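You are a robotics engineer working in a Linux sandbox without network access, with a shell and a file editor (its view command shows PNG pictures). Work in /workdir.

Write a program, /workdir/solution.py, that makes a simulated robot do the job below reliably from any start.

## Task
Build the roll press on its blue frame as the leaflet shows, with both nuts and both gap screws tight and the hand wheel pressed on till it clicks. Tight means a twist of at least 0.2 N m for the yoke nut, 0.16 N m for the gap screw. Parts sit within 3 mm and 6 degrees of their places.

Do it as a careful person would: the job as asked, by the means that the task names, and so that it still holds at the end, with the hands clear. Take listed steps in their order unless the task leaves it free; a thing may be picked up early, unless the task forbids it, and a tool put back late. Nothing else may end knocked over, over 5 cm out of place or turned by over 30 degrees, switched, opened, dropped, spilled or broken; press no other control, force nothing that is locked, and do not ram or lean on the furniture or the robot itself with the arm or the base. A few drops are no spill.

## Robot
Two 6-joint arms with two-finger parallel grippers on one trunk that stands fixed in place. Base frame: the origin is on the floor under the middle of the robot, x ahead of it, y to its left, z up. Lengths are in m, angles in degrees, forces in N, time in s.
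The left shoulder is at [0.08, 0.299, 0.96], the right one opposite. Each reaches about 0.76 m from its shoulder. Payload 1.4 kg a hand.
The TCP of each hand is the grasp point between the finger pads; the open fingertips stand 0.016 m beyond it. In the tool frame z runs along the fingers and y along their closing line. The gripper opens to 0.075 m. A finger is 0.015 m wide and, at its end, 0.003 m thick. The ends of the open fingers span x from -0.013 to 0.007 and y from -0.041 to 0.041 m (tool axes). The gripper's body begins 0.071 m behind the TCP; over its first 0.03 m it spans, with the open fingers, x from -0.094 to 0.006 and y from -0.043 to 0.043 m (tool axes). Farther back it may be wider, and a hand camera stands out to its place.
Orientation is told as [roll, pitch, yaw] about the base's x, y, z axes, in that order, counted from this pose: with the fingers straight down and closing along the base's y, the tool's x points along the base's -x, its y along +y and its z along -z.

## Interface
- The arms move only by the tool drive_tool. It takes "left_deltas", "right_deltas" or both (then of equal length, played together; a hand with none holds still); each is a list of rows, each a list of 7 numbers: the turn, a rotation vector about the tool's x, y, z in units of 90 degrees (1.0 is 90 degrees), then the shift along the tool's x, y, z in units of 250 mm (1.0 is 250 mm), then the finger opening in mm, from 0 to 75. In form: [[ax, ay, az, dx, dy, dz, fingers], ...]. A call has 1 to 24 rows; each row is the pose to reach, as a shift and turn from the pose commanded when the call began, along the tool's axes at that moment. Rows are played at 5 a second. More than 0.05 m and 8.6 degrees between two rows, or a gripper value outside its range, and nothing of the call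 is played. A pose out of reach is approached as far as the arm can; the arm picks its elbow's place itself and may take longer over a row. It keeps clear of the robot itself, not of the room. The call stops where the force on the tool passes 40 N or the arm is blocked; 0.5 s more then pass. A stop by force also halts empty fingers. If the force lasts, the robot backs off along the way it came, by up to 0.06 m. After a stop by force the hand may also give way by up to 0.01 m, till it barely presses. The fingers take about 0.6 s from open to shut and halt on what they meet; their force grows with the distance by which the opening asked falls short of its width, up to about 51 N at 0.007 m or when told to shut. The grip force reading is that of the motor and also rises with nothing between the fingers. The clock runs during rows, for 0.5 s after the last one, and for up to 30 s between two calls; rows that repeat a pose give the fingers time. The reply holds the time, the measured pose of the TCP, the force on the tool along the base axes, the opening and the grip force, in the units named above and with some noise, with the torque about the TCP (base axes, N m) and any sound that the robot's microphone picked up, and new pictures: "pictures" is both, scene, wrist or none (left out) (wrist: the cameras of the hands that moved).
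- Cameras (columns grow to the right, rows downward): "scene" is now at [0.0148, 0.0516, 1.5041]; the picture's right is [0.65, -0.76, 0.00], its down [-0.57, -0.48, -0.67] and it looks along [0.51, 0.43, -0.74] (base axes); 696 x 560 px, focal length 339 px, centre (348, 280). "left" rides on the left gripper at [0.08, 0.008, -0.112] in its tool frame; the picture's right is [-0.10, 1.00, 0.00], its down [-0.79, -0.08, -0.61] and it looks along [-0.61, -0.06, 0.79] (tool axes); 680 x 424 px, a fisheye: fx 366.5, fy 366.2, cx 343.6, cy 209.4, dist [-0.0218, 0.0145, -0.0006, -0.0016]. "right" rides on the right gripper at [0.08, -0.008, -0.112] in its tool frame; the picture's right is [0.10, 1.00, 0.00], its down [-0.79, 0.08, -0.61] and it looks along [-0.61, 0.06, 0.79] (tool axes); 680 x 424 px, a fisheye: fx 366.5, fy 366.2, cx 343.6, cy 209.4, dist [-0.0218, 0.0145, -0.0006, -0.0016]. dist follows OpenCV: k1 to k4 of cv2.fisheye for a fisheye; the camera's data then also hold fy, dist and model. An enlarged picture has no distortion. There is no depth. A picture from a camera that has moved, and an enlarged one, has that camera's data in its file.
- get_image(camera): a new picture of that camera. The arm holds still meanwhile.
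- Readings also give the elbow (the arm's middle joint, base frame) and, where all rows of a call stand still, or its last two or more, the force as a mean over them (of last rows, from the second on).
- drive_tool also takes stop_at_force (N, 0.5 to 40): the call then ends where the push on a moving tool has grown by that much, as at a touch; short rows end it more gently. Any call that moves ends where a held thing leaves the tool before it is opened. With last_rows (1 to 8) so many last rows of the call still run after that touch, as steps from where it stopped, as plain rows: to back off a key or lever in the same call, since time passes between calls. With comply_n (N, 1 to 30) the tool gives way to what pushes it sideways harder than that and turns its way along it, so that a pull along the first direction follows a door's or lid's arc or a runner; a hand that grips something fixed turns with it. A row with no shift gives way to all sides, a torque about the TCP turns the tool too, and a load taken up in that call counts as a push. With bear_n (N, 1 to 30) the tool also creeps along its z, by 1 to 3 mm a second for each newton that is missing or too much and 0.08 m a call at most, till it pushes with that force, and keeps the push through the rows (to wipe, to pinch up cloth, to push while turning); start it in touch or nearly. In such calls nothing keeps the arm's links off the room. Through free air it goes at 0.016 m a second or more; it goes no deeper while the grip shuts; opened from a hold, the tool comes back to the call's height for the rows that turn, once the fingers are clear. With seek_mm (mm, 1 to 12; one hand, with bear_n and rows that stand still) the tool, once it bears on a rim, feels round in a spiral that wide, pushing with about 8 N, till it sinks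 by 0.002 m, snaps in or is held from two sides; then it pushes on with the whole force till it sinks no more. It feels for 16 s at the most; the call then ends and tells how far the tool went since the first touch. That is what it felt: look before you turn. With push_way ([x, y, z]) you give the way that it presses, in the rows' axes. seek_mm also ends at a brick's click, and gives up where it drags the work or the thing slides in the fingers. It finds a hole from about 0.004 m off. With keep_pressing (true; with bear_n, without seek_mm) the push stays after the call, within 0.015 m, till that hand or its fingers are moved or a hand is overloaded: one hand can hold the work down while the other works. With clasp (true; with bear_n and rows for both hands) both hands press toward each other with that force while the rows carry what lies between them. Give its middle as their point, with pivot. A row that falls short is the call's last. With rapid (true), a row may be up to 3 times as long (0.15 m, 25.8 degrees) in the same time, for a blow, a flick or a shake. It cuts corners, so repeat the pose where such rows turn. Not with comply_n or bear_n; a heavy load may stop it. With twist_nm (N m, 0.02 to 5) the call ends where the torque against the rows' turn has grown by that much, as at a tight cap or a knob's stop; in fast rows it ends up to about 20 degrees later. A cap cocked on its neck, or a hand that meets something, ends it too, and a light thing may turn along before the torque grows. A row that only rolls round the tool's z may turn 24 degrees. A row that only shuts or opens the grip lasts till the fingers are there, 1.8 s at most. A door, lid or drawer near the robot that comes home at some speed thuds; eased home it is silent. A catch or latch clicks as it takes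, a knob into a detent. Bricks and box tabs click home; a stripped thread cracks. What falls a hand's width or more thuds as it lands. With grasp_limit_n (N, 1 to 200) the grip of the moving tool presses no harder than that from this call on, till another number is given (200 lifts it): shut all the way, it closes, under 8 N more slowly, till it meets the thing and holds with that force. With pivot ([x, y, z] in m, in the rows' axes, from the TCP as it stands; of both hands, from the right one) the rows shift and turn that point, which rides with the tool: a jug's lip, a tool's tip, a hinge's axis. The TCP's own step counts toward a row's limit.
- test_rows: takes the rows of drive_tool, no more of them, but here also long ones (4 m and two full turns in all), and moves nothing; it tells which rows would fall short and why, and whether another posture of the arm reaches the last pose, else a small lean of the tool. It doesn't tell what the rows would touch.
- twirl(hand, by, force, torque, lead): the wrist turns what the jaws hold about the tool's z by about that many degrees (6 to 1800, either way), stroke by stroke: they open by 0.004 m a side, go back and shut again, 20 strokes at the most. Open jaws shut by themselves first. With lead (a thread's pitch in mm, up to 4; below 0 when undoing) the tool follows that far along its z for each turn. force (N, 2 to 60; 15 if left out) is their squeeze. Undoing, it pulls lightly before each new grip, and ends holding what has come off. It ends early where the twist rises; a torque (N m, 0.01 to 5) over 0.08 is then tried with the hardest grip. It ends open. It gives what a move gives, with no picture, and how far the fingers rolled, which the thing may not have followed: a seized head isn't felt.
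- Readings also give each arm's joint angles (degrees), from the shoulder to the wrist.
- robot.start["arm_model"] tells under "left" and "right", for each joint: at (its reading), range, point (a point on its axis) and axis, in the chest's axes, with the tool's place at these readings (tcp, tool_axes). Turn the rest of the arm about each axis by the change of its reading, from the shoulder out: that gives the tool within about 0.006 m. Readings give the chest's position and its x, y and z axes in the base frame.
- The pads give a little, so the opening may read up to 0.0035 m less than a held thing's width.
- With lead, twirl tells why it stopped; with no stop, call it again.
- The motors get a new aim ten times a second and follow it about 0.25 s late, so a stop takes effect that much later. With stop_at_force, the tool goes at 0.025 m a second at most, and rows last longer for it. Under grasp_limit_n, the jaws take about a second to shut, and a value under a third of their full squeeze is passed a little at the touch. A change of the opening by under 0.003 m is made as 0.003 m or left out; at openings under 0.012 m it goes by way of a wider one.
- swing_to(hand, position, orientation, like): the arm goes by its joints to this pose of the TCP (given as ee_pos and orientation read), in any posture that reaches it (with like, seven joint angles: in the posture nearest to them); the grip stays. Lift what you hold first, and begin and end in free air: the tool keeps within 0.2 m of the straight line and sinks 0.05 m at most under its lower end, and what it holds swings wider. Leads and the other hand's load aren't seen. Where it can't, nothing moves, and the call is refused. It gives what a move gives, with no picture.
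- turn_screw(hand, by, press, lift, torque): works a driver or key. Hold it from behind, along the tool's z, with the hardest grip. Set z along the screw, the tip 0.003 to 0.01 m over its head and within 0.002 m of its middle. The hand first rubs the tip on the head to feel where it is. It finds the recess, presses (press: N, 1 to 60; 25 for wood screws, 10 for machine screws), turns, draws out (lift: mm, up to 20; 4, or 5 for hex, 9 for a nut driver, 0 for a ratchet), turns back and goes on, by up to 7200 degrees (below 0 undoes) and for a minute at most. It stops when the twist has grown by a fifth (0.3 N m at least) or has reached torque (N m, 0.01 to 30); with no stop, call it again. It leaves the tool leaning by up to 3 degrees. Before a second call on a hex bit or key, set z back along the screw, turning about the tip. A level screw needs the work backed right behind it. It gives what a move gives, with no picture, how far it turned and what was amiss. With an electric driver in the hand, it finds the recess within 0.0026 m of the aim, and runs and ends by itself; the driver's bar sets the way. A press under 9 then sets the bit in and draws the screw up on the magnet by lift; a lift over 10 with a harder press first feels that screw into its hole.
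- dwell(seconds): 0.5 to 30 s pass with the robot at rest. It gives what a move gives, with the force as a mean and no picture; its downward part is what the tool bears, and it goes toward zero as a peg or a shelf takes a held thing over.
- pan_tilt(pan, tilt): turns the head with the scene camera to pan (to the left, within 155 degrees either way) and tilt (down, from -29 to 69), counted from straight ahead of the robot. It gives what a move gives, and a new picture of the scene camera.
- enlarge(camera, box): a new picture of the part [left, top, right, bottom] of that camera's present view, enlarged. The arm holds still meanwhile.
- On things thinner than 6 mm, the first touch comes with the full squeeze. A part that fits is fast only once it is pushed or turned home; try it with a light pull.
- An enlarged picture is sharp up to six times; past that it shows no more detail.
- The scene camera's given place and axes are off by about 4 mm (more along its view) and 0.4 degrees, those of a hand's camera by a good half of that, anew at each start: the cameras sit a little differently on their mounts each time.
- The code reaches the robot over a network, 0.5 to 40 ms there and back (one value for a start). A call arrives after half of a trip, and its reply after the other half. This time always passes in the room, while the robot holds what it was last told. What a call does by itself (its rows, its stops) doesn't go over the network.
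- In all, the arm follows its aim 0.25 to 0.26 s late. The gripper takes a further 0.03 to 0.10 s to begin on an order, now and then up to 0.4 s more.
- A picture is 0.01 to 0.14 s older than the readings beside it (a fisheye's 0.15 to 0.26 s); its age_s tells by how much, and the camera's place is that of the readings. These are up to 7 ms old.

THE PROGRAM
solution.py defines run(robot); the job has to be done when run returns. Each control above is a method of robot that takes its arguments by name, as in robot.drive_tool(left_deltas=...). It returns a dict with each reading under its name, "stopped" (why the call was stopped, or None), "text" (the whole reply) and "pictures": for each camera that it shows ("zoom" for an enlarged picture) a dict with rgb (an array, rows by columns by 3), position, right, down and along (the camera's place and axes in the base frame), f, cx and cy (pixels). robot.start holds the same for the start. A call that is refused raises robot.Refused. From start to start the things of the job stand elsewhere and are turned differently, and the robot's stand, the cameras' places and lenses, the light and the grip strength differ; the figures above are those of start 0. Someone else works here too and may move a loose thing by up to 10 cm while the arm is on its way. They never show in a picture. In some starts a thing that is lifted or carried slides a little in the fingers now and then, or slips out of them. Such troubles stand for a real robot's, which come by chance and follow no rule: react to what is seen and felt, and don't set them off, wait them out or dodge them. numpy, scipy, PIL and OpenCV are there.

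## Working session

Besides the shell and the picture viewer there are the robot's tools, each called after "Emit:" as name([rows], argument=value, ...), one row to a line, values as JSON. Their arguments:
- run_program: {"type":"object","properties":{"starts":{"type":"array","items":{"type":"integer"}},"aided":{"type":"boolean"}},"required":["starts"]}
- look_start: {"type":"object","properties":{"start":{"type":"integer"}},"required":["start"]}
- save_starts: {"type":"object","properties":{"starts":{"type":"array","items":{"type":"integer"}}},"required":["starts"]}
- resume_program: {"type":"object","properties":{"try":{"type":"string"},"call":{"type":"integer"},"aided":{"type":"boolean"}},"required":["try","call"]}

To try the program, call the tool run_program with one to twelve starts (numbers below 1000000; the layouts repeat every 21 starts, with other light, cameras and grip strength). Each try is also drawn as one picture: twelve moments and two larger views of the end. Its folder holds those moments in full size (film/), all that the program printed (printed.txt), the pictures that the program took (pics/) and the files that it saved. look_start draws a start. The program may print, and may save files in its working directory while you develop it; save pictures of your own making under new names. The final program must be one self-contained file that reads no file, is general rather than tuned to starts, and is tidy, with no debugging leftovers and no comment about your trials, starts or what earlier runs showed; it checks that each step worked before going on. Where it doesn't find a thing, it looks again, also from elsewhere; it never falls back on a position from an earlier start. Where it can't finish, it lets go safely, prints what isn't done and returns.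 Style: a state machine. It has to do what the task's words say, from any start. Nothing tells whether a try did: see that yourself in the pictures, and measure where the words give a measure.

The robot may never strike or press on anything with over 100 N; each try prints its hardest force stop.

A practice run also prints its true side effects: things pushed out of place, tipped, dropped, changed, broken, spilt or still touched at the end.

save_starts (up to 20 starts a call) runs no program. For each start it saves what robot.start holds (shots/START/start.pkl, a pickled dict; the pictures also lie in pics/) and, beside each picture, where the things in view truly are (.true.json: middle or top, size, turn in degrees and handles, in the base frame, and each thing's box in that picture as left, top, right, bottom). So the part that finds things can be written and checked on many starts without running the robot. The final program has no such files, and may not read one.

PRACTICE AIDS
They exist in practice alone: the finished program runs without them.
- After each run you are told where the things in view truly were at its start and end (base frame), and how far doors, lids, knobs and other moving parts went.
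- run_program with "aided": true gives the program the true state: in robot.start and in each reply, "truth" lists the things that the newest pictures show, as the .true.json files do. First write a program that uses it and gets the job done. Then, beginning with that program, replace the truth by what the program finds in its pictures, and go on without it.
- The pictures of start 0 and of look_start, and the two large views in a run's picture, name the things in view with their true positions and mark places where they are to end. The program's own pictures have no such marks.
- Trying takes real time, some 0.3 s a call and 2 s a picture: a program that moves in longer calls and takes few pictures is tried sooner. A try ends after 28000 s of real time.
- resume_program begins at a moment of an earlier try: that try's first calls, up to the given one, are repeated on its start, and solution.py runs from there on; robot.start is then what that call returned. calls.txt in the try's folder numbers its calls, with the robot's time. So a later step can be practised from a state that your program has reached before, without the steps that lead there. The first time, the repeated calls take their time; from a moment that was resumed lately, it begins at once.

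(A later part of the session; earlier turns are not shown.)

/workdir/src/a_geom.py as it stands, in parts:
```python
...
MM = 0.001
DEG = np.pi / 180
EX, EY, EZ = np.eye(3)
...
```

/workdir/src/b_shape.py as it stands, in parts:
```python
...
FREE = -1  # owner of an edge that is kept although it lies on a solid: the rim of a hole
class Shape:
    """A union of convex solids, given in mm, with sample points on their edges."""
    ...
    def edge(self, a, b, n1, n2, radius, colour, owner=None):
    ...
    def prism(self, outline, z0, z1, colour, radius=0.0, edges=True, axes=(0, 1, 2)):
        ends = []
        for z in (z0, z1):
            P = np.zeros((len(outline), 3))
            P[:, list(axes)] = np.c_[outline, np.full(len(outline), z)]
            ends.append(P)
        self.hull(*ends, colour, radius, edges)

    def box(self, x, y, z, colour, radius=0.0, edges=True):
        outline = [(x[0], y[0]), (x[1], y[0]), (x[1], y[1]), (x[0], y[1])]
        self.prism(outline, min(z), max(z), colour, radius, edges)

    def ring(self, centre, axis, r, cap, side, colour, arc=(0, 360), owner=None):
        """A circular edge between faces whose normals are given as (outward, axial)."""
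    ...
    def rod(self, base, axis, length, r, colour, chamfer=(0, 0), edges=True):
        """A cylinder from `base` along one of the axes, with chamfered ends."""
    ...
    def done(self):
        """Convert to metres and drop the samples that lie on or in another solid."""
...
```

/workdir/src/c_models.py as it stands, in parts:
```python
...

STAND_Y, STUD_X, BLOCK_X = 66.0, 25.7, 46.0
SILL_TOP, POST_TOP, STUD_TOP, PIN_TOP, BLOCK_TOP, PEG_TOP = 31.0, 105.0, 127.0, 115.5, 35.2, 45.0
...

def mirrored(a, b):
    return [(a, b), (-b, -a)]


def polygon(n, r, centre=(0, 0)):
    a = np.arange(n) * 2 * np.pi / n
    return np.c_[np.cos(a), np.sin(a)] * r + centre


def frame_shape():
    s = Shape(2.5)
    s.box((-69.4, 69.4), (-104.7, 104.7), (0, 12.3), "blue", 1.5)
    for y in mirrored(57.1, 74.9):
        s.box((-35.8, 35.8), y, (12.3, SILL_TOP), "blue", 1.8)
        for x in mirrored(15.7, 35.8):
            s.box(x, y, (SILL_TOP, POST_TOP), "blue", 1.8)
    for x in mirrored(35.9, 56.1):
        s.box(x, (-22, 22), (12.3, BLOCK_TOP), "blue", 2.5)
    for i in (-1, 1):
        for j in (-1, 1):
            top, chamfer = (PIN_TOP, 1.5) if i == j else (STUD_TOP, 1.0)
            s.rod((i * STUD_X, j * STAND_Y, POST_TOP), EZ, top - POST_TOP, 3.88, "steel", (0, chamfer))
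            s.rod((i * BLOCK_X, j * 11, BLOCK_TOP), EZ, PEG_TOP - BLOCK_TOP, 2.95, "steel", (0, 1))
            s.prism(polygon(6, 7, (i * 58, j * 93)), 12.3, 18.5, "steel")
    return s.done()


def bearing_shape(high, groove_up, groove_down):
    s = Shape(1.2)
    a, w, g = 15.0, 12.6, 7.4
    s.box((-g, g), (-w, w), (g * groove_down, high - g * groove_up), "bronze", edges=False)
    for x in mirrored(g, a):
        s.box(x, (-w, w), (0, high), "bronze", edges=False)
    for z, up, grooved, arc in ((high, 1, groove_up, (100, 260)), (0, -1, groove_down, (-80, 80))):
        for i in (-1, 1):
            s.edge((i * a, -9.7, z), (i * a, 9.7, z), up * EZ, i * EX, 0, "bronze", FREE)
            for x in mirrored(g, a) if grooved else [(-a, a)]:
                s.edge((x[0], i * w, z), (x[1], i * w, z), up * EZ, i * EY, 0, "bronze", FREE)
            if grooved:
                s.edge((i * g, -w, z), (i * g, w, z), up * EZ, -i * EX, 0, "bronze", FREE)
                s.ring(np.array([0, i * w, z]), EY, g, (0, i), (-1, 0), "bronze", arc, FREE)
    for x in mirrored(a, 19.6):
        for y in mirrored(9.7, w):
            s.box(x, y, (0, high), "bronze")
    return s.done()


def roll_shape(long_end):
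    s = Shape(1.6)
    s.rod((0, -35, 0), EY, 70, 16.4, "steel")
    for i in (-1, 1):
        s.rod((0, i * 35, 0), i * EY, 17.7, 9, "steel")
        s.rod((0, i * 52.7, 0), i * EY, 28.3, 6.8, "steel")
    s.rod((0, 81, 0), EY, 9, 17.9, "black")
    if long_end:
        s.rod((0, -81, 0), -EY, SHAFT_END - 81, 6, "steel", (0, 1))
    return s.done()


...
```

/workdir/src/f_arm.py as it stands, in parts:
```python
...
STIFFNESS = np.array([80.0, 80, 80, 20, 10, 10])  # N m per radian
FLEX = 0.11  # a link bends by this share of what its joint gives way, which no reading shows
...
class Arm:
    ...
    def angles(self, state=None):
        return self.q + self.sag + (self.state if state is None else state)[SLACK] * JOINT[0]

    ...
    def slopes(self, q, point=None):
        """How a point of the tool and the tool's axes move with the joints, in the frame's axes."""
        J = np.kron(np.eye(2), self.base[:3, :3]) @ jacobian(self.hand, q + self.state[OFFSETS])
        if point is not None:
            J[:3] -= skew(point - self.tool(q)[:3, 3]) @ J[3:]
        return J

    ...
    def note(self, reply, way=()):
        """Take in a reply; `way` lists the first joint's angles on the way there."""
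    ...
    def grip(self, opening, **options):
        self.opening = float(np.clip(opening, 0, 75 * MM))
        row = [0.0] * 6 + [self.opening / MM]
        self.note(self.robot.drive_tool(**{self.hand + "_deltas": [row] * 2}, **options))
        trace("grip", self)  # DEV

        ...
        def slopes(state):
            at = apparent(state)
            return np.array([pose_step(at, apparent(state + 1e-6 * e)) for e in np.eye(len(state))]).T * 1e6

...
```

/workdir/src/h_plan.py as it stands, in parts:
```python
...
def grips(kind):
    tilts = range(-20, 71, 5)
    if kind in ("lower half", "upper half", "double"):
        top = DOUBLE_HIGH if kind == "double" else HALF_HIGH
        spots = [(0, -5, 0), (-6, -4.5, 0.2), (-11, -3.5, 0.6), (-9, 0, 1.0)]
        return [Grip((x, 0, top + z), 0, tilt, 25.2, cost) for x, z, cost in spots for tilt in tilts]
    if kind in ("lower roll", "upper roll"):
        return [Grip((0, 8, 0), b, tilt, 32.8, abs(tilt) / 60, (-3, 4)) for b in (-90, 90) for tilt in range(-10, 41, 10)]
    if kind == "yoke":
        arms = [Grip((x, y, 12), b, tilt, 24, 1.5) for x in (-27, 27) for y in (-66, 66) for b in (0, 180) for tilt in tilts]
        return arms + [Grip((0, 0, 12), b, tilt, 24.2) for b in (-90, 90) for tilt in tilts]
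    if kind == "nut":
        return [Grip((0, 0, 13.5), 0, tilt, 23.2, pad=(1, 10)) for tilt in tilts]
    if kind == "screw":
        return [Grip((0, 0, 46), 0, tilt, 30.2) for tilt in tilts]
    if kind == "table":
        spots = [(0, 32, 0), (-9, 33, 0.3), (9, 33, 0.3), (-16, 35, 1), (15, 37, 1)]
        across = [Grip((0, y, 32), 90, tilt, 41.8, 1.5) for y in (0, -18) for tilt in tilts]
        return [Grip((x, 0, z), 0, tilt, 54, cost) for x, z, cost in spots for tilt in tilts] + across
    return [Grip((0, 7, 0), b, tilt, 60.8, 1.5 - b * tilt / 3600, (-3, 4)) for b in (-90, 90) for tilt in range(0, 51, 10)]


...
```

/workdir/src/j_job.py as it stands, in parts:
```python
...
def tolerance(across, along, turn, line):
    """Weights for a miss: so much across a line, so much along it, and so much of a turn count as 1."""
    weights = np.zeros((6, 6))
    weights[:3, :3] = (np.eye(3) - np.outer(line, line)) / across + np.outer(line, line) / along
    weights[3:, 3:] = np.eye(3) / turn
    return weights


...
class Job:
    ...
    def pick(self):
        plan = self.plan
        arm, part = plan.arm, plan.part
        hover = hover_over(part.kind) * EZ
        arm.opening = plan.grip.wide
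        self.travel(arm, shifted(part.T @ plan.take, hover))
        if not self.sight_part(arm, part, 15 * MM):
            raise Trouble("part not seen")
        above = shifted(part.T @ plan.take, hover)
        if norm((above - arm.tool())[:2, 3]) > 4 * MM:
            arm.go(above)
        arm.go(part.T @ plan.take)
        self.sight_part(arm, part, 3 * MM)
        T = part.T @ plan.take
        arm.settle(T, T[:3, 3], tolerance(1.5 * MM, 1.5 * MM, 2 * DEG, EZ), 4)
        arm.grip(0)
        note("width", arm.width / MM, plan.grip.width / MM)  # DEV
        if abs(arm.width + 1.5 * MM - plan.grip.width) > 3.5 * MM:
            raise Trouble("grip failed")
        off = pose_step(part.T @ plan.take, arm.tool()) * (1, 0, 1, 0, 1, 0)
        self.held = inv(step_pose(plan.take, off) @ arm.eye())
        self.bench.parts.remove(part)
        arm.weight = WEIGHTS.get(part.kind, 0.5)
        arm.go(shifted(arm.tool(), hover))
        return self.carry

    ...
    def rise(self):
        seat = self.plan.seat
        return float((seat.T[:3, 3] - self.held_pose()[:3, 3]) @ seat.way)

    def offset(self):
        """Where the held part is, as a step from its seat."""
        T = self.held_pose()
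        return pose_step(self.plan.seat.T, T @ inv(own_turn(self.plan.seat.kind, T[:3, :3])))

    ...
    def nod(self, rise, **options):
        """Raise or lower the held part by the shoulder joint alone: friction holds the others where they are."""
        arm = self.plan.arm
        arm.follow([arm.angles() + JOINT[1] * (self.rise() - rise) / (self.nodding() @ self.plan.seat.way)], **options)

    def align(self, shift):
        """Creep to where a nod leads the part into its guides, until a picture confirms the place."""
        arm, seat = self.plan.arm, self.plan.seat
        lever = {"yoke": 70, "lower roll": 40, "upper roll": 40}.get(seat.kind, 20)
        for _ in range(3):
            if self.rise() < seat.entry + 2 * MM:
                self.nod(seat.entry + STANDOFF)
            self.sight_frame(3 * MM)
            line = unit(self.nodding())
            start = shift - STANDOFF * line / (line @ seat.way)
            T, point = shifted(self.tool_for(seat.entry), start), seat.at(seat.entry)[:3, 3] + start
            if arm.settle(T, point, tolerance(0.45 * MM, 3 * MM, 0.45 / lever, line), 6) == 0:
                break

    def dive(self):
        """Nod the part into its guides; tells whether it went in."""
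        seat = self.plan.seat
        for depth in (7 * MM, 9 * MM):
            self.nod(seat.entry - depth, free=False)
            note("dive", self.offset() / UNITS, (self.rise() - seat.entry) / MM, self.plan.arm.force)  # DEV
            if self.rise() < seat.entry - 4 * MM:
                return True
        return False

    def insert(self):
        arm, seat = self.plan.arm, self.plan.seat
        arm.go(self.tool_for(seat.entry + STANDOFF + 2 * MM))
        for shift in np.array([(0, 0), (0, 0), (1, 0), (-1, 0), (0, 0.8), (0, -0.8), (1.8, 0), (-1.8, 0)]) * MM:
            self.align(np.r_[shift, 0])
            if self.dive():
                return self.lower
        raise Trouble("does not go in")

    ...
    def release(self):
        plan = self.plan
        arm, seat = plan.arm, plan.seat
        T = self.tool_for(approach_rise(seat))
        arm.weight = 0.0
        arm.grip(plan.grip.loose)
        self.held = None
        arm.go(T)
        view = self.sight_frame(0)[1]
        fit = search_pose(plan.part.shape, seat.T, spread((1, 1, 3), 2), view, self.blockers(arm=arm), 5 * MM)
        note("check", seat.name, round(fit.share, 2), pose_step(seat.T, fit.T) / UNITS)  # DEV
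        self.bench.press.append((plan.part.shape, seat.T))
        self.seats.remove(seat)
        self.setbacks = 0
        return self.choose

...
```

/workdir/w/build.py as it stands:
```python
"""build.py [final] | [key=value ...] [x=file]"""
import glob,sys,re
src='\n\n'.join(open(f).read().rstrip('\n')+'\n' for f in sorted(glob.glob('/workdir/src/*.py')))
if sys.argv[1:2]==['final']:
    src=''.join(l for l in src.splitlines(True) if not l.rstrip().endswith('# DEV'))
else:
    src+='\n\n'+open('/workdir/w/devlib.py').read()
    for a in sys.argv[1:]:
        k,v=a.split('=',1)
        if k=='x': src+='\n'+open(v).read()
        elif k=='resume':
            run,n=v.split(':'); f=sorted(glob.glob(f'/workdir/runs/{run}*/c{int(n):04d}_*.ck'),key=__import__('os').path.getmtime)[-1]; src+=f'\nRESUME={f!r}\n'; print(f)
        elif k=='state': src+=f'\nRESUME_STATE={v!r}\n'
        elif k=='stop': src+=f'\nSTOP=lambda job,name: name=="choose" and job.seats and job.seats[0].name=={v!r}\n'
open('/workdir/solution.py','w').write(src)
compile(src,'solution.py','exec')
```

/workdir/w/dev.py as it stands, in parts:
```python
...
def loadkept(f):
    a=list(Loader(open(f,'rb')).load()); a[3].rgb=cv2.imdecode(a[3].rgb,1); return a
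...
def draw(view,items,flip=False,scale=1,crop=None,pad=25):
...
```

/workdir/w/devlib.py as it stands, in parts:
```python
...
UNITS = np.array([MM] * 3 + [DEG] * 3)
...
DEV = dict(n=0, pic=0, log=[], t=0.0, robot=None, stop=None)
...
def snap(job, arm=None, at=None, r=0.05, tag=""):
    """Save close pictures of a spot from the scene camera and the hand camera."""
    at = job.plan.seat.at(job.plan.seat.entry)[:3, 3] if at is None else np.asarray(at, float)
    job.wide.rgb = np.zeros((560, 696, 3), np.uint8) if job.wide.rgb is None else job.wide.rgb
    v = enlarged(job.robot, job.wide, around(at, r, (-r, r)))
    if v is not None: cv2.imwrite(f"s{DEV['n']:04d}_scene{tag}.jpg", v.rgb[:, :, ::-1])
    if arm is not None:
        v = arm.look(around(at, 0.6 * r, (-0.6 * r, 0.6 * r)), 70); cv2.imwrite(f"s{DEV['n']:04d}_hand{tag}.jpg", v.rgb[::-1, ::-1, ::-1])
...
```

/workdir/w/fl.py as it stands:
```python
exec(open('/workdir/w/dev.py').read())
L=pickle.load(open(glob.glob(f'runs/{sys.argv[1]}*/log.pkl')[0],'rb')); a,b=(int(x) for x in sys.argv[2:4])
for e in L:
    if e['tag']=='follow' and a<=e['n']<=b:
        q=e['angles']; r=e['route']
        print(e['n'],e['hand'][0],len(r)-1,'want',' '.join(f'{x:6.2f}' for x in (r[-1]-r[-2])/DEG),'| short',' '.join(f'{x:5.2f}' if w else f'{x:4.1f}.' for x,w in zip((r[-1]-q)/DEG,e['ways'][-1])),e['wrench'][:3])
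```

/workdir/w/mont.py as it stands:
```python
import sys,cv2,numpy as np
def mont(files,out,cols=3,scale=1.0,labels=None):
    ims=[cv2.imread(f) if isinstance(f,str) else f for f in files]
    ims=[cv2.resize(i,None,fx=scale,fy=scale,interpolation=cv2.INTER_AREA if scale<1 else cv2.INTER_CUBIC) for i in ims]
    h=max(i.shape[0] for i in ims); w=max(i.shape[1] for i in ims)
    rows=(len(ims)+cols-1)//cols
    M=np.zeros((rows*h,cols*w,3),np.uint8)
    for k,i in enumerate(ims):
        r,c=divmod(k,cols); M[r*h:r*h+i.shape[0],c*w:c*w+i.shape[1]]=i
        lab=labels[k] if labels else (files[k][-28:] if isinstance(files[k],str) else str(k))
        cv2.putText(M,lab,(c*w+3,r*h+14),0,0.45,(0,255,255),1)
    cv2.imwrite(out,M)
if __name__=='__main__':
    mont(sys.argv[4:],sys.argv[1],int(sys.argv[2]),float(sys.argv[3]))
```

View /workdir/w/m1.png

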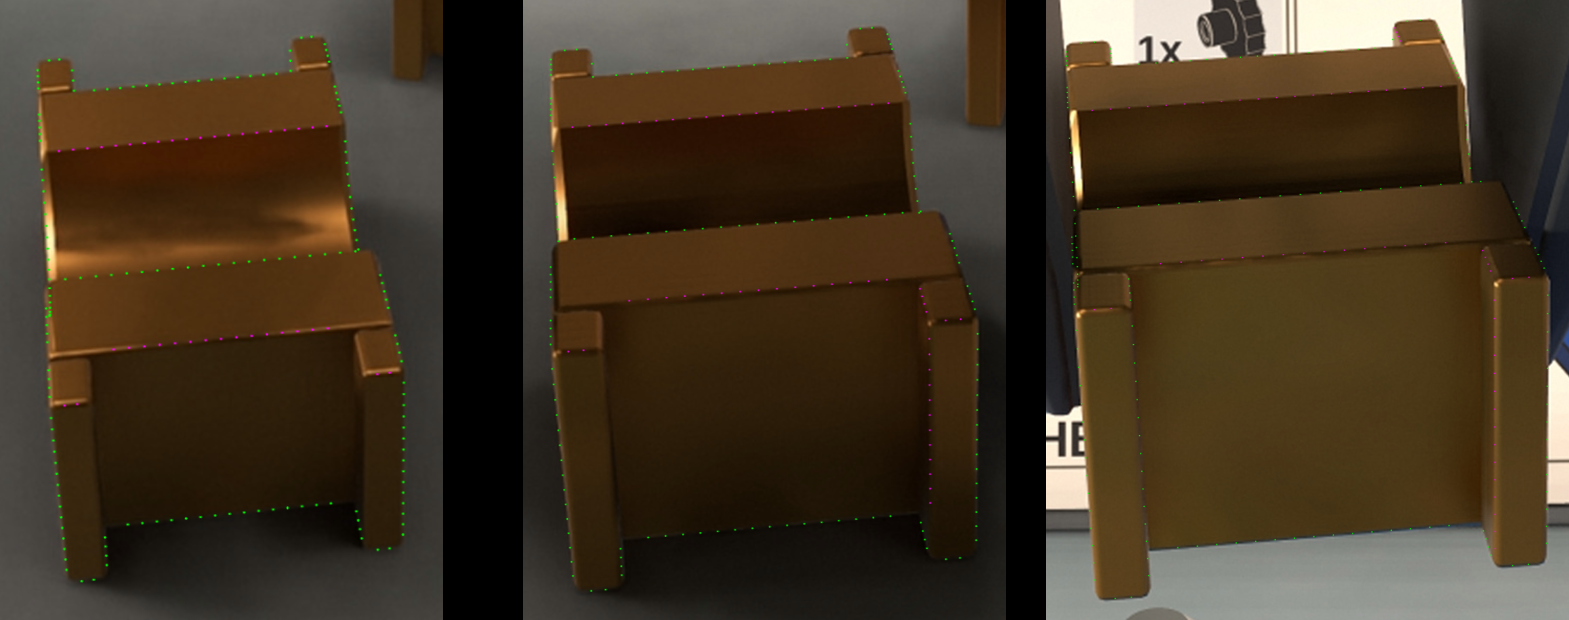

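```bash
cd /workdir && export OMP_NUM_THREADS=1
python3 - <<'E'
s=open('src/c_models.py').read()
a=s.index('STAND_Y, STUD_X'); b=s.index('def mirrored')
s=s[:a]+'''STAND_Y, STUD_X, BLOCK_X = 66.0, 25.6, 46.0
SILL_TOP, POST_TOP, STUD_TOP, PIN_TOP, BLOCK_TOP, PEG_TOP = 31.1, 105.5, 127.4, 116.5, 35.3, 44.9
HALF_HIGH, DOUBLE_HIGH, YOKE_HIGH, NUT_HIGH, SCREW_HIGH, KNOB_FOOT = 18.0, 34.3, 12.0, 18.0, 53.0, 39.3
SHAFT_END, HUB_END = 102.0, 32.8


'''+s[b:]
a=s.index('def frame_shape'); b=s.index('def roll_shape')
s=s[:a]+'''def frame_shape():
    s = Shape(2.5)
    s.box((-69.2, 69.2), (-104.7, 104.7), (0, 12.9), "blue", 1.9)
    for y in mirrored(57, 75):
        s.box((-36, 36), y, (12.9, SILL_TOP), "blue", 1.8)
        for x in mirrored(15.3, 36):
            s.box(x, y, (SILL_TOP, POST_TOP), "blue", 2.6)
    for x in mirrored(35.8, 56.2):
        s.box(x, (-22, 22), (12.9, BLOCK_TOP), "blue", 2.9)
    for i in (-1, 1):
        for j in (-1, 1):
            top, r, chamfer = (PIN_TOP, 3.85, 1.6) if i == j else (STUD_TOP, 3.78, 1.05)
            s.rod((i * STUD_X, j * STAND_Y, POST_TOP), EZ, top - POST_TOP, r, "steel", (0, chamfer))
            s.rod((i * BLOCK_X, j * 11, BLOCK_TOP), EZ, PEG_TOP - BLOCK_TOP, 2.9, "steel", (0, 0.6))
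            s.prism(polygon(6, 7, (i * 58, j * 93)), 12.9, 18.8, "steel")
    return s.done()


def bearing_shape(high, groove_up, groove_down):
    s = Shape(1.2)
    a, w, g = 14.95, 12.5, 7.4
    s.box((-g, g), (-w, w), (g * groove_down, high - g * groove_up), "bronze", edges=False)
    for x in mirrored(g, a):
        s.box(x, (-w, w), (0, high), "bronze", edges=False)
    for z, up, grooved, arc in ((high, 1, groove_up, (100, 260)), (0, -1, groove_down, (-80, 80))):
        for i in (-1, 1):
            s.edge((i * a, -9, z), (i * a, 9, z), up * EZ, i * EX, 0.2, "bronze", FREE)
            for x in mirrored(8, 14.5) if grooved else [(-14.5, 14.5)]:
                s.edge((x[0], i * w, z), (x[1], i * w, z), up * EZ, i * EY, 0.6, "bronze", FREE)
            if grooved:
                s.edge((i * g, -12, z), (i * g, 12, z), up * EZ, -i * EX, 0, "bronze", FREE)
                s.ring(np.array([0, i * w, z]), EY, g + 0.2, (0, i), (-1, 0), "bronze", arc, FREE)
    for x in mirrored(a, 19.7):
        for y in mirrored(9.55, w):
            s.box(x, y, (0.1, high - 0.1), "bronze", 0.25)
    return s.done()


'''+s[b:]
open('src/c_models.py','w').write(s)
s=open('src/j_job.py').read()
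a=s.index('    def dive(self)'); b=s.index('    def insert(self)')
s=s[:a]+'''    def depth(self):
        """How far the held part is in its guides, allowing for the bending of the arm under its push."""
        arm, seat = self.plan.arm, self.plan.seat
        push = max(0.0, -(arm.force + arm.weight * EZ) @ seat.way)
        return seat.entry - self.rise() - FLEX * push * (seat.way @ arm.slopes(arm.angles())[:3]) ** 2 @ (1 / STIFFNESS)

    def dive(self):
        """Nod the part into its guides; tells whether it went in."""
        seat = self.plan.seat
        for push in (0, 2.5, 5):
            self.nod(seat.entry - 7 * MM, push=np.r_[push * seat.way, 0, 0, 0], free=False)
            note("dive", self.offset() / UNITS, self.depth() / MM, self.plan.arm.force)  # DEV
            if self.depth() > 4 * MM:
                return True
        return False

'''+s[b:]
s=s.replace("tolerance(0.45 * MM, 3 * MM, 0.45 / lever, line)","tolerance(0.7 * MM, 3 * MM, 0.7 / lever, line)")
s=s.replace("[(0, 0), (0, 0), (1, 0), (-1, 0), (0, 0.8), (0, -0.8), (1.8, 0), (-1.8, 0)]","[(0, 0), (1.3, 0), (-1.3, 0), (0, 1), (0, -1), (2.6, 0), (-2.6, 0)]")
s=s.replace('''        self.bench.press.append((plan.part.shape, seat.T))
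''','''        snap(self, None, seat.T[:3, 3], 0.07) if fit.share < 0.3 else None  # DEV
        self.bench.press.append((plan.part.shape, seat.T))
''')
s=s.replace("abs(arm.width + 1.5 * MM - plan.grip.width) > 3.5 * MM","abs(arm.width + 0.5 * MM - plan.grip.width) > 3 * MM")
open('src/j_job.py','w').write(s)
s=open('src/h_plan.py').read()
s=s.replace("tilt, 25.2, cost","tilt, 25, cost")
open('src/h_plan.py','w').write(s)
E
cat > w/n.sh <<'E'
#!/bin/bash
# n.sh RUN regex [width]
for d in /workdir/runs/$1*; do echo "## ${d##*/}"; grep -E "$2" $d/notes.txt | sed -E 's/ +/ /g; s/\[ /[/g; s/ \]/]/g' | cut -c1-${3:-140}; done
E
chmod +x w/n.sh; python3 w/build.py "stop=left nut"
```

```text
(no output)
```

Emit:
run_program(starts=[6,9,11,12])

```text
start 6: the program ran to its end; ended at 517 s after 345 calls; force stops 0; side effects: none; picture: runs/022_start6/film.png
truly, at the start (base frame, m): 
truly, at the end (base frame, m): lower roll middle [0.59, 0.014, 0.79], turned 0.0 degrees; long-ended upper roll middle [0.59, 0.005, 0.824], turned 0.0 degrees; press yoke middle [0.725, 0.148, 0.746], turned -92.0 degrees; half bearing middle [0.59, 0.076, 0.781], turned -90.0 degrees; double bearing middle [0.59, 0.076, 0.807], turned -90.0 degrees; half bearing middle [0.59, 0.076, 0.833], turned -90.0 degrees; feed table middle [0.671, -0.22, 0.758], turned -115.0 degrees; half bearing middle [0.59, -0.057, 0.781], turned -90.0 degrees; double bearing middle [0.59, -0.056, 0.807], turned -90.0 degrees; half bearing middle [0.48, -0.307, 0.749], turned -34.0 degrees; feed table middle [0.768, -0.237, 0.758], turned -92.0 degrees; yoke nut middle [0.49, -0.261, 0.749], turned -77.0 degrees; gap screw middle [0.558, -0.317, 0.77], turned -88.0 degrees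; yoke nut middle [0.56, -0.247, 0.749], turned -98.0 degrees; gap screw middle [0.56, -0.377, 0.77], turned -88.0 degrees; hand wheel middle [0.518, -0.154, 0.776], turned -16.0 degrees

start 9: the program ran to its end; ended at 86 s after 40 calls; force stops 0; side effects: none; picture: runs/022_start9/film.png
truly, at the start (base frame, m): 
truly, at the end (base frame, m):

start 11: the program ran to its end; ended at 496 s after 327 calls; force stops 0; side effects: none; picture: runs/022_start11/film.png
truly, at the start (base frame, m): 
truly, at the end (base frame, m): lower roll middle [0.59, 0.014, 0.789], turned 0.0 degrees; long-ended upper roll middle [0.59, 0.005, 0.824], turned 0.0 degrees; press yoke middle [0.686, 0.26, 0.746], turned -82.0 degrees; half bearing middle [0.59, 0.076, 0.781], turned -90.0 degrees; double bearing middle [0.59, 0.076, 0.807], turned -90.0 degrees; half bearing middle [0.398, -0.167, 0.749], turned -97.0 degrees; feed table middle [0.651, -0.257, 0.758], turned -95.0 degrees; half bearing middle [0.59, -0.057, 0.781], turned -90.0 degrees; double bearing middle [0.59, -0.056, 0.807], turned -90.0 degrees; half bearing middle [0.59, 0.076, 0.833], turned -90.0 degrees; feed table middle [0.738, -0.342, 0.758], turned -101.0 degrees; yoke nut middle [0.453, -0.277, 0.749], turned -82.0 degrees; gap screw middle [0.589, -0.355, 0.77], turned -78.0 degrees; yoke nut middle [0.529, -0.337, 0.749], turned -84.0 degrees; gap screw middle [0.602, -0.413, 0.77], turned -78.0 degrees; hand wheel middle [0.503, -0.201, 0.776], turned -10.0 degrees

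start 12: the program ran to its end; ended at 564 s after 375 calls; force stops 0; side effects: none; picture: runs/022_start12/film.png
truly, at the start (base frame, m): 
truly, at the end (base frame, m): lower roll middle [0.59, 0.015, 0.789], turned 180.0 degrees; long-ended upper roll middle [0.59, 0.005, 0.824], turned 0.0 degrees; press yoke middle [0.585, 0.027, 0.852], turned -91.0 degrees; half bearing middle [0.59, -0.056, 0.781], turned -90.0 degrees; double bearing middle [0.59, -0.056, 0.807], turned -90.0 degrees; half bearing middle [0.59, 0.076, 0.833], turned -90.0 degrees; feed table middle [0.638, -0.191, 0.758], turned -127.0 degrees; half bearing middle [0.59, 0.076, 0.781], turned -90.0 degrees; double bearing middle [0.59, 0.076, 0.807], turned -90.0 degrees; half bearing middle [0.59, -0.056, 0.833], turned -90.0 degrees; feed table middle [0.743, -0.317, 0.758], turned -66.0 degrees; yoke nut middle [0.634, -0.281, 0.749], turned -104.0 degrees; gap screw middle [0.565, -0.292, 0.77], turned -96.0 degrees; yoke nut middle [0.506, -0.369, 0.749], turned -86.0 degrees; gap screw middle [0.559, -0.352, 0.77], turned -96.0 degrees; hand wheel middle [0.458, -0.196, 0.776], turned 15.0 degrees
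```

```bash
cd /workdir; w/n.sh 022 "plan|TROUBLE|dive|check|Error|weight|STOP|TEXT" 120
```

```text
## 022_start11
[34 72s] plan left lower half left 1.8 [-0.01 0. 0.02] [0.5 0. -0.87] 0.017
[48 102s] weight [0.6 0. -1.8]
[58 111s] dive [-0.02 -0.1 67.65 0.75 1.13 0.] 6.749 [-0.7 0.3 -1.2]
[62 118s] check left lower half 0.61 [0.02 0.35 -0.07 0.07 0.38 0.06]
[62 118s] plan right lower half right 1.1 [-0.01 0. 0.02] [0.5 0. -0.87] 0.01
[74 146s] weight [-3.09 -1.62 -1.2]
[84 155s] dive [0.11 0.75 75.18 -0.35 0.29 -0.02] -0.784 [0.8 -0.7 -1.4]
[85 156s] dive [-0.94 0.11 68.01 -0.66 0.84 -0.05] 6.388 [-0.1 -0.8 -1.3]
[89 164s] check right lower half 0.47 [0.17 0.2 1.55 -0.9 -0. 0.24]
[89 164s] plan lower roll left 0.7 [-0. 0.01 0.] [0.4 -0.34 -0.85] 0.0
[100 192s] weight [-4.31 2.08 -7.4]
[128 223s] dive [-4.18 3.04 7.12 0.24 0. -0.35] -1.081 [-0.81 1.2 -5.]
[129 224s] dive [-1.81 2.37 1.09 0.3 -0. -0.25] 4.325 [0.1 0.9 -4.1]
[133 230s] check lower roll 0.59 [0.43 0.11 3.79 -0.73 -0. -0.1]
[133 230s] plan left double left 0.9 [-0. 0. 0.04] [0.57 0. -0.82] 0.005
[144 250s] weight [-0.4 -0.3 -3.]
[153 257s] dive [-0.36 0.12 45.49 1.2 1.09 0.09] 10.907 [-1.11 1.79 -2.3]
[157 264s] check left double 0.67 [0.04 -0.09 -0.02 0.44 0.33 0.05]
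[157 264s] plan right double right 0.6 [-0. 0. 0.04] [0.57 0. -0.82] 0.0
[169 291s] weight [-3.09 -1.62 -2.7]
[177 298s] dive [-0.98 -0.47 51.03 -0.41 0.67 0.04] 5.366 [-3.09 -2.02 -3.3]
[181 306s] check right double 0.51 [0.12 -0.01 0.07 -0.05 0.54 -0.26]
[181 306s] plan upper roll left 1.9 [-0. 0.01 0.] [0.3 -0.5 -0.81] 0.0
[194 336s] weight [-1. 0.69 -6.9]
[222 367s] dive [-4. 2.13 8.74 0.39 -0. -0.34] -3.114 [-0. 0.2 -4.6]
[223 368s] dive [-4.13 2.18 8.72 0.42 -0. -0.34] -1.857 [-1.91 1.19 -6.4]
[224 370s] dive [-2.98 2.05 7.08 0.45 -0. -0.3] -1.396 [-0.8 0.3 -4.7]
[248 395s] dive [-2.96 2.31 7. 0.32 -0. -0.32] -0.135 [-2.81 1.38 -6.4]
[249 396s] dive [-3.25 2.58 7.07 0.41 0. -0.29] -0.622 [-3.11 2.18 -5.8]
[250 398s] dive [-2.17 2.56 5.81 0.5 -0. -0.24] 0.918 [-1.2 0.39 -6.2]
[273 422s] dive [-4.44 1.38 9.35 -0.07 -0. -0.74] -2.351 [-0.9 0.9 -7.4]
[274 424s] dive [-4.25 1.44 7.76 -0.03 -0. -0.73] -0.76 [-1.41 1.39 -6.6]
[275 425s] dive [-1.6 0.66 -0.26 -0.16 -0. -0.68] 6.71 [1.61 -1.09 -5.8]
[279 430s] check upper roll 0.55 [0.67 0.14 2.09 0.24 -0. -0.09]
[279 430s] plan left upper half right 5.7 [-0.02 0. 0.02] [0.77 0. -0.64] 0.013
[289 456s] weight [-1.89 -0.91 -0.3]
[309 476s] dive [-0.95 -0.94 23.1 -0.64 0.96 -0.21] -1.156 [0.8 0.2 -0.8]
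[310 477s] dive [-0.82 -0.88 22.8 -0.64 0.93 -0.19] -1.973 [0.39 1.1 0.6]
[311 479s] dive [-0.71 -1.05 22.63 -0.63 0.86 -0.25] -0.532 [-2.48 -3.11 -2.3]
[322 490s] dive [1.98 0.29 21.93 -0.13 0.11 -0.3] -0.722 [2.39 2.01 0.1]
[323 491s] dive [2.23 -0.31 8.63 -0.56 0.42 -0.51] 13.472 [-0.6 -0.7 -1.9]
[327 496s] check left upper half 0.88 [0.16 1.05 2.59 -0.12 0.93 -0.53]
[327 496s] TROUBLE Trouble('no upper half is to be seen')
## 022_start12
[34 71s] plan left lower half left 1.6 [-0.01 0. 0.02] [0.5 0. -0.87] 0.022
[47 100s] weight [-3.3 0.89 -2.]
[59 110s] dive [-0.09 0.3 70.9 1.23 0.56 -0.16] 3.505 [-0.8 1. -2.]
[60 111s] dive [-0.07 0.32 57.84 1.57 1.24 -0.2] 16.556 [-0.9 0.8 -1.9]
[64 118s] check left lower half 0.49 [-0.05 -0.12 -0.65 0.44 0.28 -0.04]
[64 118s] plan right lower half right 1.3 [-0.01 0. 0.02] [0.57 0. -0.82] 0.01
[77 148s] weight [-3.89 -1.81 -2.9]
[93 164s] dive [-0.37 0.04 71.25 -0.87 0.63 -0.38] 3.15 [-2.7 -1.01 -1.4]
[94 165s] dive [-0.52 0.03 60.63 -1.11 1.13 -0.35] 13.772 [-0.5 0.2 -1.5]
[98 172s] check right lower half 0.5 [0.07 0.24 0.82 -0.33 0.15 0.4]
[98 172s] plan lower roll left 0.7 [-0. 0.01 0.] [0.4 -0.34 -0.85] 0.0
[112 204s] weight [0.9 -0.6 -5.6]
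[140 234s] dive [-2.39 1.64 9.14 0.12 0. -0.31] -2.829 [-1.3 1. -5.4]
[141 235s] dive [-1.23 0.97 7.42 -0.01 -0. -0.3] -1.803 [-3.71 1.89 -4.4]
[142 237s] dive [-0.87 0.82 6.54 -0.04 0. -0.21] -2.101 [-3.5 0.99 -2.7]
[167 263s] dive [-2.29 2.91 7.98 0.32 0. -0.32] -1.183 [-3.01 1.99 -6.1]
[168 264s] dive [-1.94 3.63 1.74 0.53 -0. -0.12] 4.986 [-0.8 -0. -6.]
[172 269s] check lower roll 0.5 [0.41 -0.72 1.71 0.02 0. -0.06]
[172 269s] plan left double left 0.9 [-0. 0. 0.04] [0.57 0. -0.82] 0.005
[180 285s] weight [-0.6 -0.4 -2.1]
[191 295s] dive [-0.21 0.13 52.09 0.98 0.66 0.3] 4.187 [-0.4 -0. -1.8]
[195 302s] check left double 0.62 [0.03 0.15 -0.22 0.23 0.32 0.13]
[195 302s] plan right double right 1.0 [-0.01 0. 0.04] [0.64 0. -0.77] 0.0
[207 330s] weight [-2.09 -2.61 -2.3]
[221 344s] dive [-0.71 -0.44 48.24 -0.71 0.89 0.16] 8.165 [0.6 -0.4 -2.6]
[225 351s] check right double 0.77 [0.34 0.31 -0.4 -0.08 0.67 0.02]
[225 351s] plan upper roll left 1.9 [-0. 0.01 0.] [0.3 -0.5 -0.81] 0.0
[236 380s] weight [0.6 0.3 -6.7]
[265 410s] dive [-4.19 2.32 6.63 0.59 0. -0.17] 0.232 [-2.3 0.39 -6.4]
[266 411s] dive [-4.21 2.18 6.56 0.53 -0. -0.17] -0.66 [-0. 0.6 -5.]
[267 412s] dive [-1.62 1.38 1.74 0.47 -0. -0.09] 4.848 [-0.6 -0.9 -6.]
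[271 417s] check upper roll 0.51 [0.43 0.3 2.84 0.87 -0. 0.05]
[271 417s] plan left upper half left 3.3 [-0.01 0. 0.02] [0.5 0. -0.87] 0.013
[282 438s] weight [2.3 0.21 -0.5]
[293 448s] dive [0.16 -0.03 18.97 0.17 0.39 0.47] 3.134 [1. -0.8 -1.2]
[294 449s] dive [0.09 0.05 7.39 0.48 1.01 0.46] 14.705 [-0.1 -0.7 -1.8]
[298 453s] check left upper half 0.75 [0.09 -0.38 2.08 0.01 -0.1 -0.14]
[298 453s] plan right upper half right 2.0 [-0.02 0. 0.02] [0.57 0. -0.82] 0.005
[310 480s] weight [-2.2 -1.21 -1.6]
[321 489s] dive [-0.42 -0.54 13.96 -0.11 1.13 -0.08] 8.137 [0.4 0.3 -1.3]
[325 494s] check right upper half 0.89 [0.34 -0.43 -0.22 0.26 0.32 -0.14]
[325 494s] plan yoke left 2.4 [-0.03 0.07 0.02] [0.5 0. -0.87] 0.0
[340 526s] weight [1. -0.2 -3.4]
[371 559s] dive [-11.04 13.85 13.84 3.13 2.84 0.2] 8.064 [0.58 0.11 -4.72]
[375 564s] check yoke 0.35 [0.09 0.22 -0.62 0.29 -1.56 0.01]
## 022_start6
[34 71s] plan left lower half left 1.3 [-0.01 0. 0.02] [0.42 0. -0.91] 0.022
[45 96s] weight [-4.81 2.29 -2.9]
[58 109s] dive [0.13 -0.07 67.5 0.57 0.57 -0.28] 6.588 [-0.7 0.7 -0.4]
[62 116s] check left lower half 0.5 [0.17 -0.22 1.31 0.56 0.02 0.27]
[62 116s] plan right lower half right 1.3 [-0.01 0. 0.02] [0.57 0. -0.82] 0.01
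[74 145s] weight [-1.3 -1.4 -1.8]
[87 158s] dive [-0.57 -0.56 66.84 -0.73 0.5 0.12] 7.557 [0.1 -1.1 -1.5]
[91 165s] check right lower half 0.58 [-0. -0.42 -0.22 0.06 0.31 0.73]
[91 165s] plan lower roll left 0.6 [-0. 0.01 0.] [0.32 -0.34 -0.88] 0.0
[102 194s] STOPPED drive_tool stopped in row 20 (left hand): the arm was blocked; the commanded pose is now the measured
[102 194s] weight [2.2 -0.49 -6.2]
[106 198s] STOPPED drive_tool stopped in row 3 (left hand): the arm was blocked; the commanded pose is now the measured 
[107 200s] STOPPED drive_tool stopped in row 4 (left hand): the arm was blocked; the commanded pose is now the measured 
[130 225s] dive [-2.49 1.45 8.93 -0.25 -0. -0.34] -2.547 [-1.1 1.2 -5.4]
[131 226s] dive [-2.36 1.16 8.7 -0.27 -0. -0.3] -2.503 [-0.5 1.7 -5.1]
[132 228s] dive [-1.66 1.92 3.03 0.04 0. -0.14] 3.476 [-1. -0.3 -5.6]
[155 251s] dive [-1.69 1.88 3.83 0.02 0. -0.29] 3.175 [0.3 0.8 -6.9]
[156 252s] dive [-1.79 1.93 3.52 0.01 -0. -0.28] 3.481 [-0.8 0.3 -7.5]
[157 254s] dive [-1.44 2.36 1.5 0.14 -0. -0.14] 5.501 [-1.9 0.7 -6.4]
[158 256s] STOPPED drive_tool stopped in row 3 (left hand): the arm was blocked; the commanded pose is now the measured 
[161 260s] check lower roll 0.22 [-1.29 -0.32 0.33 -0.48 -0. -0.6]
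[162 260s] plan left double left 0.6 [-0. 0. 0.04] [0.5 0. -0.87] 0.005
[174 280s] weight [-2.31 2.09 -2.4]
[183 288s] dive [-0.66 0.19 47.83 1.22 0.55 0.21] 8.566 [-1.7 1.1 -3.3]
[187 295s] check left double 0.51 [-0.07 -0.23 0.44 0.36 0.34 -0.15]
[187 295s] plan right double right 0.6 [-0. 0. 0.04] [0.57 0. -0.82] 0.0
[201 324s] weight [-2.6 -1.51 -1.8]
[214 336s] dive [-0.51 -0.41 50.67 -1.25 0.33 -0.42] 5.733 [-0.4 0.2 -2.]
[218 343s] check right double 0.49 [0.36 0.4 3.06 -0.84 0.72 0.32]
[218 343s] plan upper roll left 1.0 [-0. 0.01 0.] [0.22 -0.5 -0.84] 0.0
[229 372s] weight [3.7 -1.29 -6.]
[233 375s] STOPPED drive_tool stopped in row 3 (left hand): the arm was blocked; the commanded pose is now the measured 
[234 377s] STOPPED drive_tool stopped in row 5 (left hand): the arm was blocked; the commanded pose is now the measured 
[235 380s] STOPPED drive_tool stopped in row 8 (left hand): the arm was blocked; the commanded pose is now the measured 
[236 382s] STOPPED drive_tool stopped in row 4 (left hand): the arm was blocked; the commanded pose is now the measured 
[258 405s] dive [-4.53 2.29 7.64 -0.06 0. -0.3] -0.643 [-3.5 -0.61 -8.4]
[259 406s] dive [-2.76 1.2 6.67 -0.14 0. -0.33] 0.082 [0.5 -0.1 -6.2]
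[260 408s] dive [-0.38 0.8 2.74 -0.1 -0. -0.32] 2.887 [1.9 -1.4 -4.4]
[265 413s] STOPPED drive_tool stopped in row 3 (left hand): the arm was blocked; the commanded pose is now the measured 
[271 419s] STOPPED drive_tool stopped in row 3 (left hand): the arm was blocked; the commanded pose is now the measured 
[272 421s] STOPPED drive_tool stopped in row 4 (left hand): the arm was blocked; the commanded pose is now the measured 
[277 427s] STOPPED drive_tool stopped in row 3 (left hand): the arm was blocked; the commanded pose is now the measured 
[279 430s] STOPPED drive_tool stopped in row 3 (left hand): the arm was blocked; the commanded pose is now the measured 
[281 433s] STOPPED drive_tool stopped in row 3 (left hand): the arm was blocked; the commanded pose is now the measured 
[282 435s] STOPPED drive_tool stopped in row 4 (left hand): the arm was blocked; the commanded pose is now the measured 
[283 436s] dive [-0.79 2.42 0.88 -0.32 -0. -0.37] 5.56 [1.3 0. -5.7]
[285 439s] STOPPED drive_tool stopped in row 2 (left hand): the arm was blocked (hand on something outside); the command
[287 441s] check upper roll 0.59 [0.75 0.39 4.62 1.2 -0. 0.03]
[287 441s] plan left upper half left 4.3 [-0.01 0. 0.02] [0.64 0. -0.77] 0.013
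[300 465s] weight [-0.3 1.3 -1.8]
[320 484s] dive [-0.14 -0.17 16.13 0.55 0.52 -0.39] 5.971 [1.1 0.2 -2.4]
[324 488s] check left upper half 0.87 [0.1 0.27 -0.39 0.66 0.28 0.11]
[324 488s] plan right upper half right 2.0 [-0.02 0. 0.02] [0.57 0. -0.82] 0.005
[334 510s] STOPPED drive_tool stopped in row 7 (right hand): the held thing left the tool; the commanded pose is now the
[334 510s] TEXT heard: thud
[334 510s] TROUBLE Slipped()
[345 516s] TROUBLE Trouble('no upper half is to be seen')
## 022_start9
[35 71s] plan left lower half left 1.5 [-0.01 0. 0.02] [0.5 0. -0.87] 0.022
[40 86s] TROUBLE Trouble('part not seen')
```

```bash
cd /workdir && export OMP_NUM_THREADS=1 && python3 w/fl.py 022_start11 99 122 | cut -c1-125; python3 - <<'E'
exec(open('/workdir/w/dev.py').read())
L=pickle.load(open('runs/022_start11/log.pkl','rb'))
for e in L:
    if e['tag']=='follow' and e['n'] in (99,122): print(e['leads']/DEG, e['q']/DEG, e['wrench'])
E
grep -E "^\[(9[0-9]|10[0-9]) " runs/022_start11/notes.txt | cut -c1-110
```

```text
99 l 4 want  -0.00  -1.08  -0.78   1.86  -0.00  -0.00 | short -0.0. -0.06 -0.22 -0.42 -0.0. -0.0. [ 0.7 -0.5 -6.9]
100 l 18 want   0.00  -0.21   2.89  -2.68   0.00   0.00 | short -0.37  1.22 -0.35 -2.44 -0.01 -0.08 [-4.31  2.08 -7.4 ]
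103 l 1 want  -0.49   0.48   0.00  -2.38   0.00   0.36 | short  0.08  0.50 -0.1. -2.30 -0.0.  0.11 [-2.41  1.99 -6.6 ]
104 l 1 want   0.00   0.46   0.00  -2.33  -0.30   0.00 | short  0.0.  0.23 -0.1. -2.27 -0.25  0.0. [-0.4  0.3 -6.8]
105 l 1 want   0.00   0.20   0.00  -2.37  -0.26   0.00 | short  0.0.  0.05  0.2. -1.68 -0.21 -0.0. [-3.31  2.18 -6.8 ]
106 l 8 want   0.00   0.88   0.87  -1.89  -0.03   0.00 | short  0.0.  0.17 -0.09 -1.77  0.12  0.0. [-0.7 -0.5 -6.3]
108 l 1 want   0.00   0.51   0.00  -2.26  -1.00   0.00 | short -0.0.  0.21  0.0. -2.03 -0.12  0.0. [-1.    0.29 -6.7 ]
109 l 1 want   0.00   0.21   0.00  -2.05  -0.15   0.00 | short -0.0.  0.23 -0.0. -1.88  0.03 -0.0. [-0.8  0.3 -6.7]
110 l 1 want   0.00   0.22   0.00  -1.90   0.00   0.00 | short -0.0.  0.20  0.0. -1.69 -0.1.  0.0. [-0.1  0.4 -6.4]
111 l 1 want   0.00   0.21   0.00  -1.68   0.00   0.00 | short -0.0.  0.12 -0.0. -1.60 -0.0. -0.0. [-0.6 -0.3 -7.1]
112 l 1 want   0.00   0.12   0.00  -1.62   0.00   0.00 | short  0.0.  0.05  0.0. -1.63  0.0.  0.0. [-1.61  1.19 -6.7 ]
113 l 1 want   0.00   0.00   0.00  -1.63   0.00   0.00 | short  0.0. -0.0.  0.0. -1.60  0.1.  0.0. [-1.6   0.59 -6.7 ]
115 l 1 want   0.00   0.00   0.00  -1.54   0.00   0.00 | short  0.0. -0.0.  0.0. -1.58 -0.0.  0.0. [-1.6   0.79 -6.1 ]
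116 l 1 want   0.00   0.00   0.00  -1.53   0.00   0.00 | short -0.0. -0.0. -0.0. -1.50 -0.1. -0.0. [-1.1  -0.31 -6.6 ]
117 l 1 want   0.00   0.00   0.00  -1.51  -0.10   0.00 | short  0.0.  0.0. -0.1. -1.48 -0.10 -0.0. [ 0.  -0.9 -6.2]
118 l 1 want   0.00   0.00   0.00  -1.53  -0.10   0.00 | short -0.0.  0.0.  0.0. -1.53 -0.07 -0.0. [-0.4  0.4 -6.6]
119 l 1 want   0.00   0.00   0.00  -1.53  -0.07   0.00 | short -0.0. -0.0.  0.0. -1.55 -0.03  0.0. [-1.3  -0.01 -6.6 ]
120 l 1 want   0.00   0.00   0.00  -1.53   0.00   0.00 | short -0.0. -0.0.  0.1. -1.55  0.0. -0.0. [-1.3   0.59 -6.5 ]
122 l 1 want   0.00   0.00   0.00  -1.51   0.00   0.00 | short  0.0.  0.0. -0.0. -1.46  0.0.  0.0. [ 0.9 -0.1 -7.3]
[[ 0.4   1.27  0.77  0.91  0.92  0.99]
 [-0.58 -1.83 -1.1  -0.96 -0.84 -0.95]] [ -2.66  29.39 105.    42.99  72.08 -80.89] [ 0.7  -0.5  -6.9   0.09  0.05 -0.01]
[[ 0.35  2.26  0.66  0.8   0.92  1.02]
 [-0.54 -1.72 -1.16 -1.99 -1.34 -0.95]] [ 30.1   60.01  58.47  31.88  84.67 -64.1 ] [ 0.9  -0.1  -7.3   0.06  0.03  0.01]
[94 180s]   locate 0.53 [-0.13  2.35 -0.    0.04  0.   -0.2 ] chi 0.4
[94 180s] part lower roll 0.53 [-0.17  1.58  0.02  0.03  0.   -0.22]
[96 182s]   locate 0.63 [0.39 2.71 0.38 0.33 0.01 0.12] chi 1.5
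[96 182s] part lower roll 0.63 [0.22 1.89 0.13 0.17 0.   0.1 ]
[97 183s]   settled 1 0.53 [-0.62  0.25 -0.2  -0.19  0.35 -0.26]
[98 185s] width 33.6 32.8
[99 187s] == carry lower roll
[100 192s] weight [-4.31  2.08 -7.4 ]
[101 192s]   locate 0.74 [-0.76  1.88 -1.05  0.08  0.3   0.22] chi 2.3
[102 192s] held 0.48 [ 0.28 -0.15  0.55  0.27 -0.   -0.39]
[105 197s]   settled 3 3.94 [ 4.55 -3.63  1.86 -0.73 -0.88 -0.11]
[105 197s] == insert lower roll
[107 200s]   locate 0.82 [-2.33 -2.79 -1.26 -0.22  0.05 -0.14] chi 6.7
```

```bash
cd /workdir && export OMP_NUM_THREADS=1 && cat > w/show.py <<'E'
"""show.py cols scale crop  run:pattern ...   (run:s1234 for snaps)"""
exec(open('/workdir/w/dev.py').read())
cols,sc,crop=int(sys.argv[1]),float(sys.argv[2]),int(sys.argv[3]); ims=[];labs=[]
for a in sys.argv[4:]:
    run,ps=a.split(':')
    for p in ps.split(','):
        for f in sorted(glob.glob(f'/workdir/runs/{run}*/{p}*.jpg' if p[0]=='s' and p[1] in '0123456789*' else f'/workdir/runs/{run}*/k*{p}*.pkl')):
            lab=f.split('/')[-2][9:]+' '+f.split('/')[-1][1:-4]
            if f.endswith('jpg'): im=cv2.imread(f)
            else:
                shape,T,info,v,bl,search,fit=loadkept(f); v.rgb=(255*(v.rgb/255)**.75).astype(np.uint8)
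                im=draw(v,[(shape,fit.T)] if crop>=0 else [],v.T[2,3]<.6,2 if crop>0 else 1,crop>0,crop); lab+=f' {fit.share:.2f}'
            ims.append(cv2.resize(im,None,fx=680/max(im.shape),fy=680/max(im.shape),interpolation=cv2.INTER_AREA)); labs.append(lab)
mont(ims,'/workdir/w/m1.png',cols,sc,labs)
E
ls runs/022_start12/k*yoke* runs/022_start6/s*jpg| xargs -n1 basename | tr '\n' ' '; python3 w/show.py 4 .68 0 022_start12:yoke,034?_frame 022_start9:0040 022_start6:s033
```

```text
k0330_yoke.pkl k0333_yoke.pkl k0342_yoke.pkl k0375_yoke.pkl s0162_scene.jpg s0337_scene.jpg 
```

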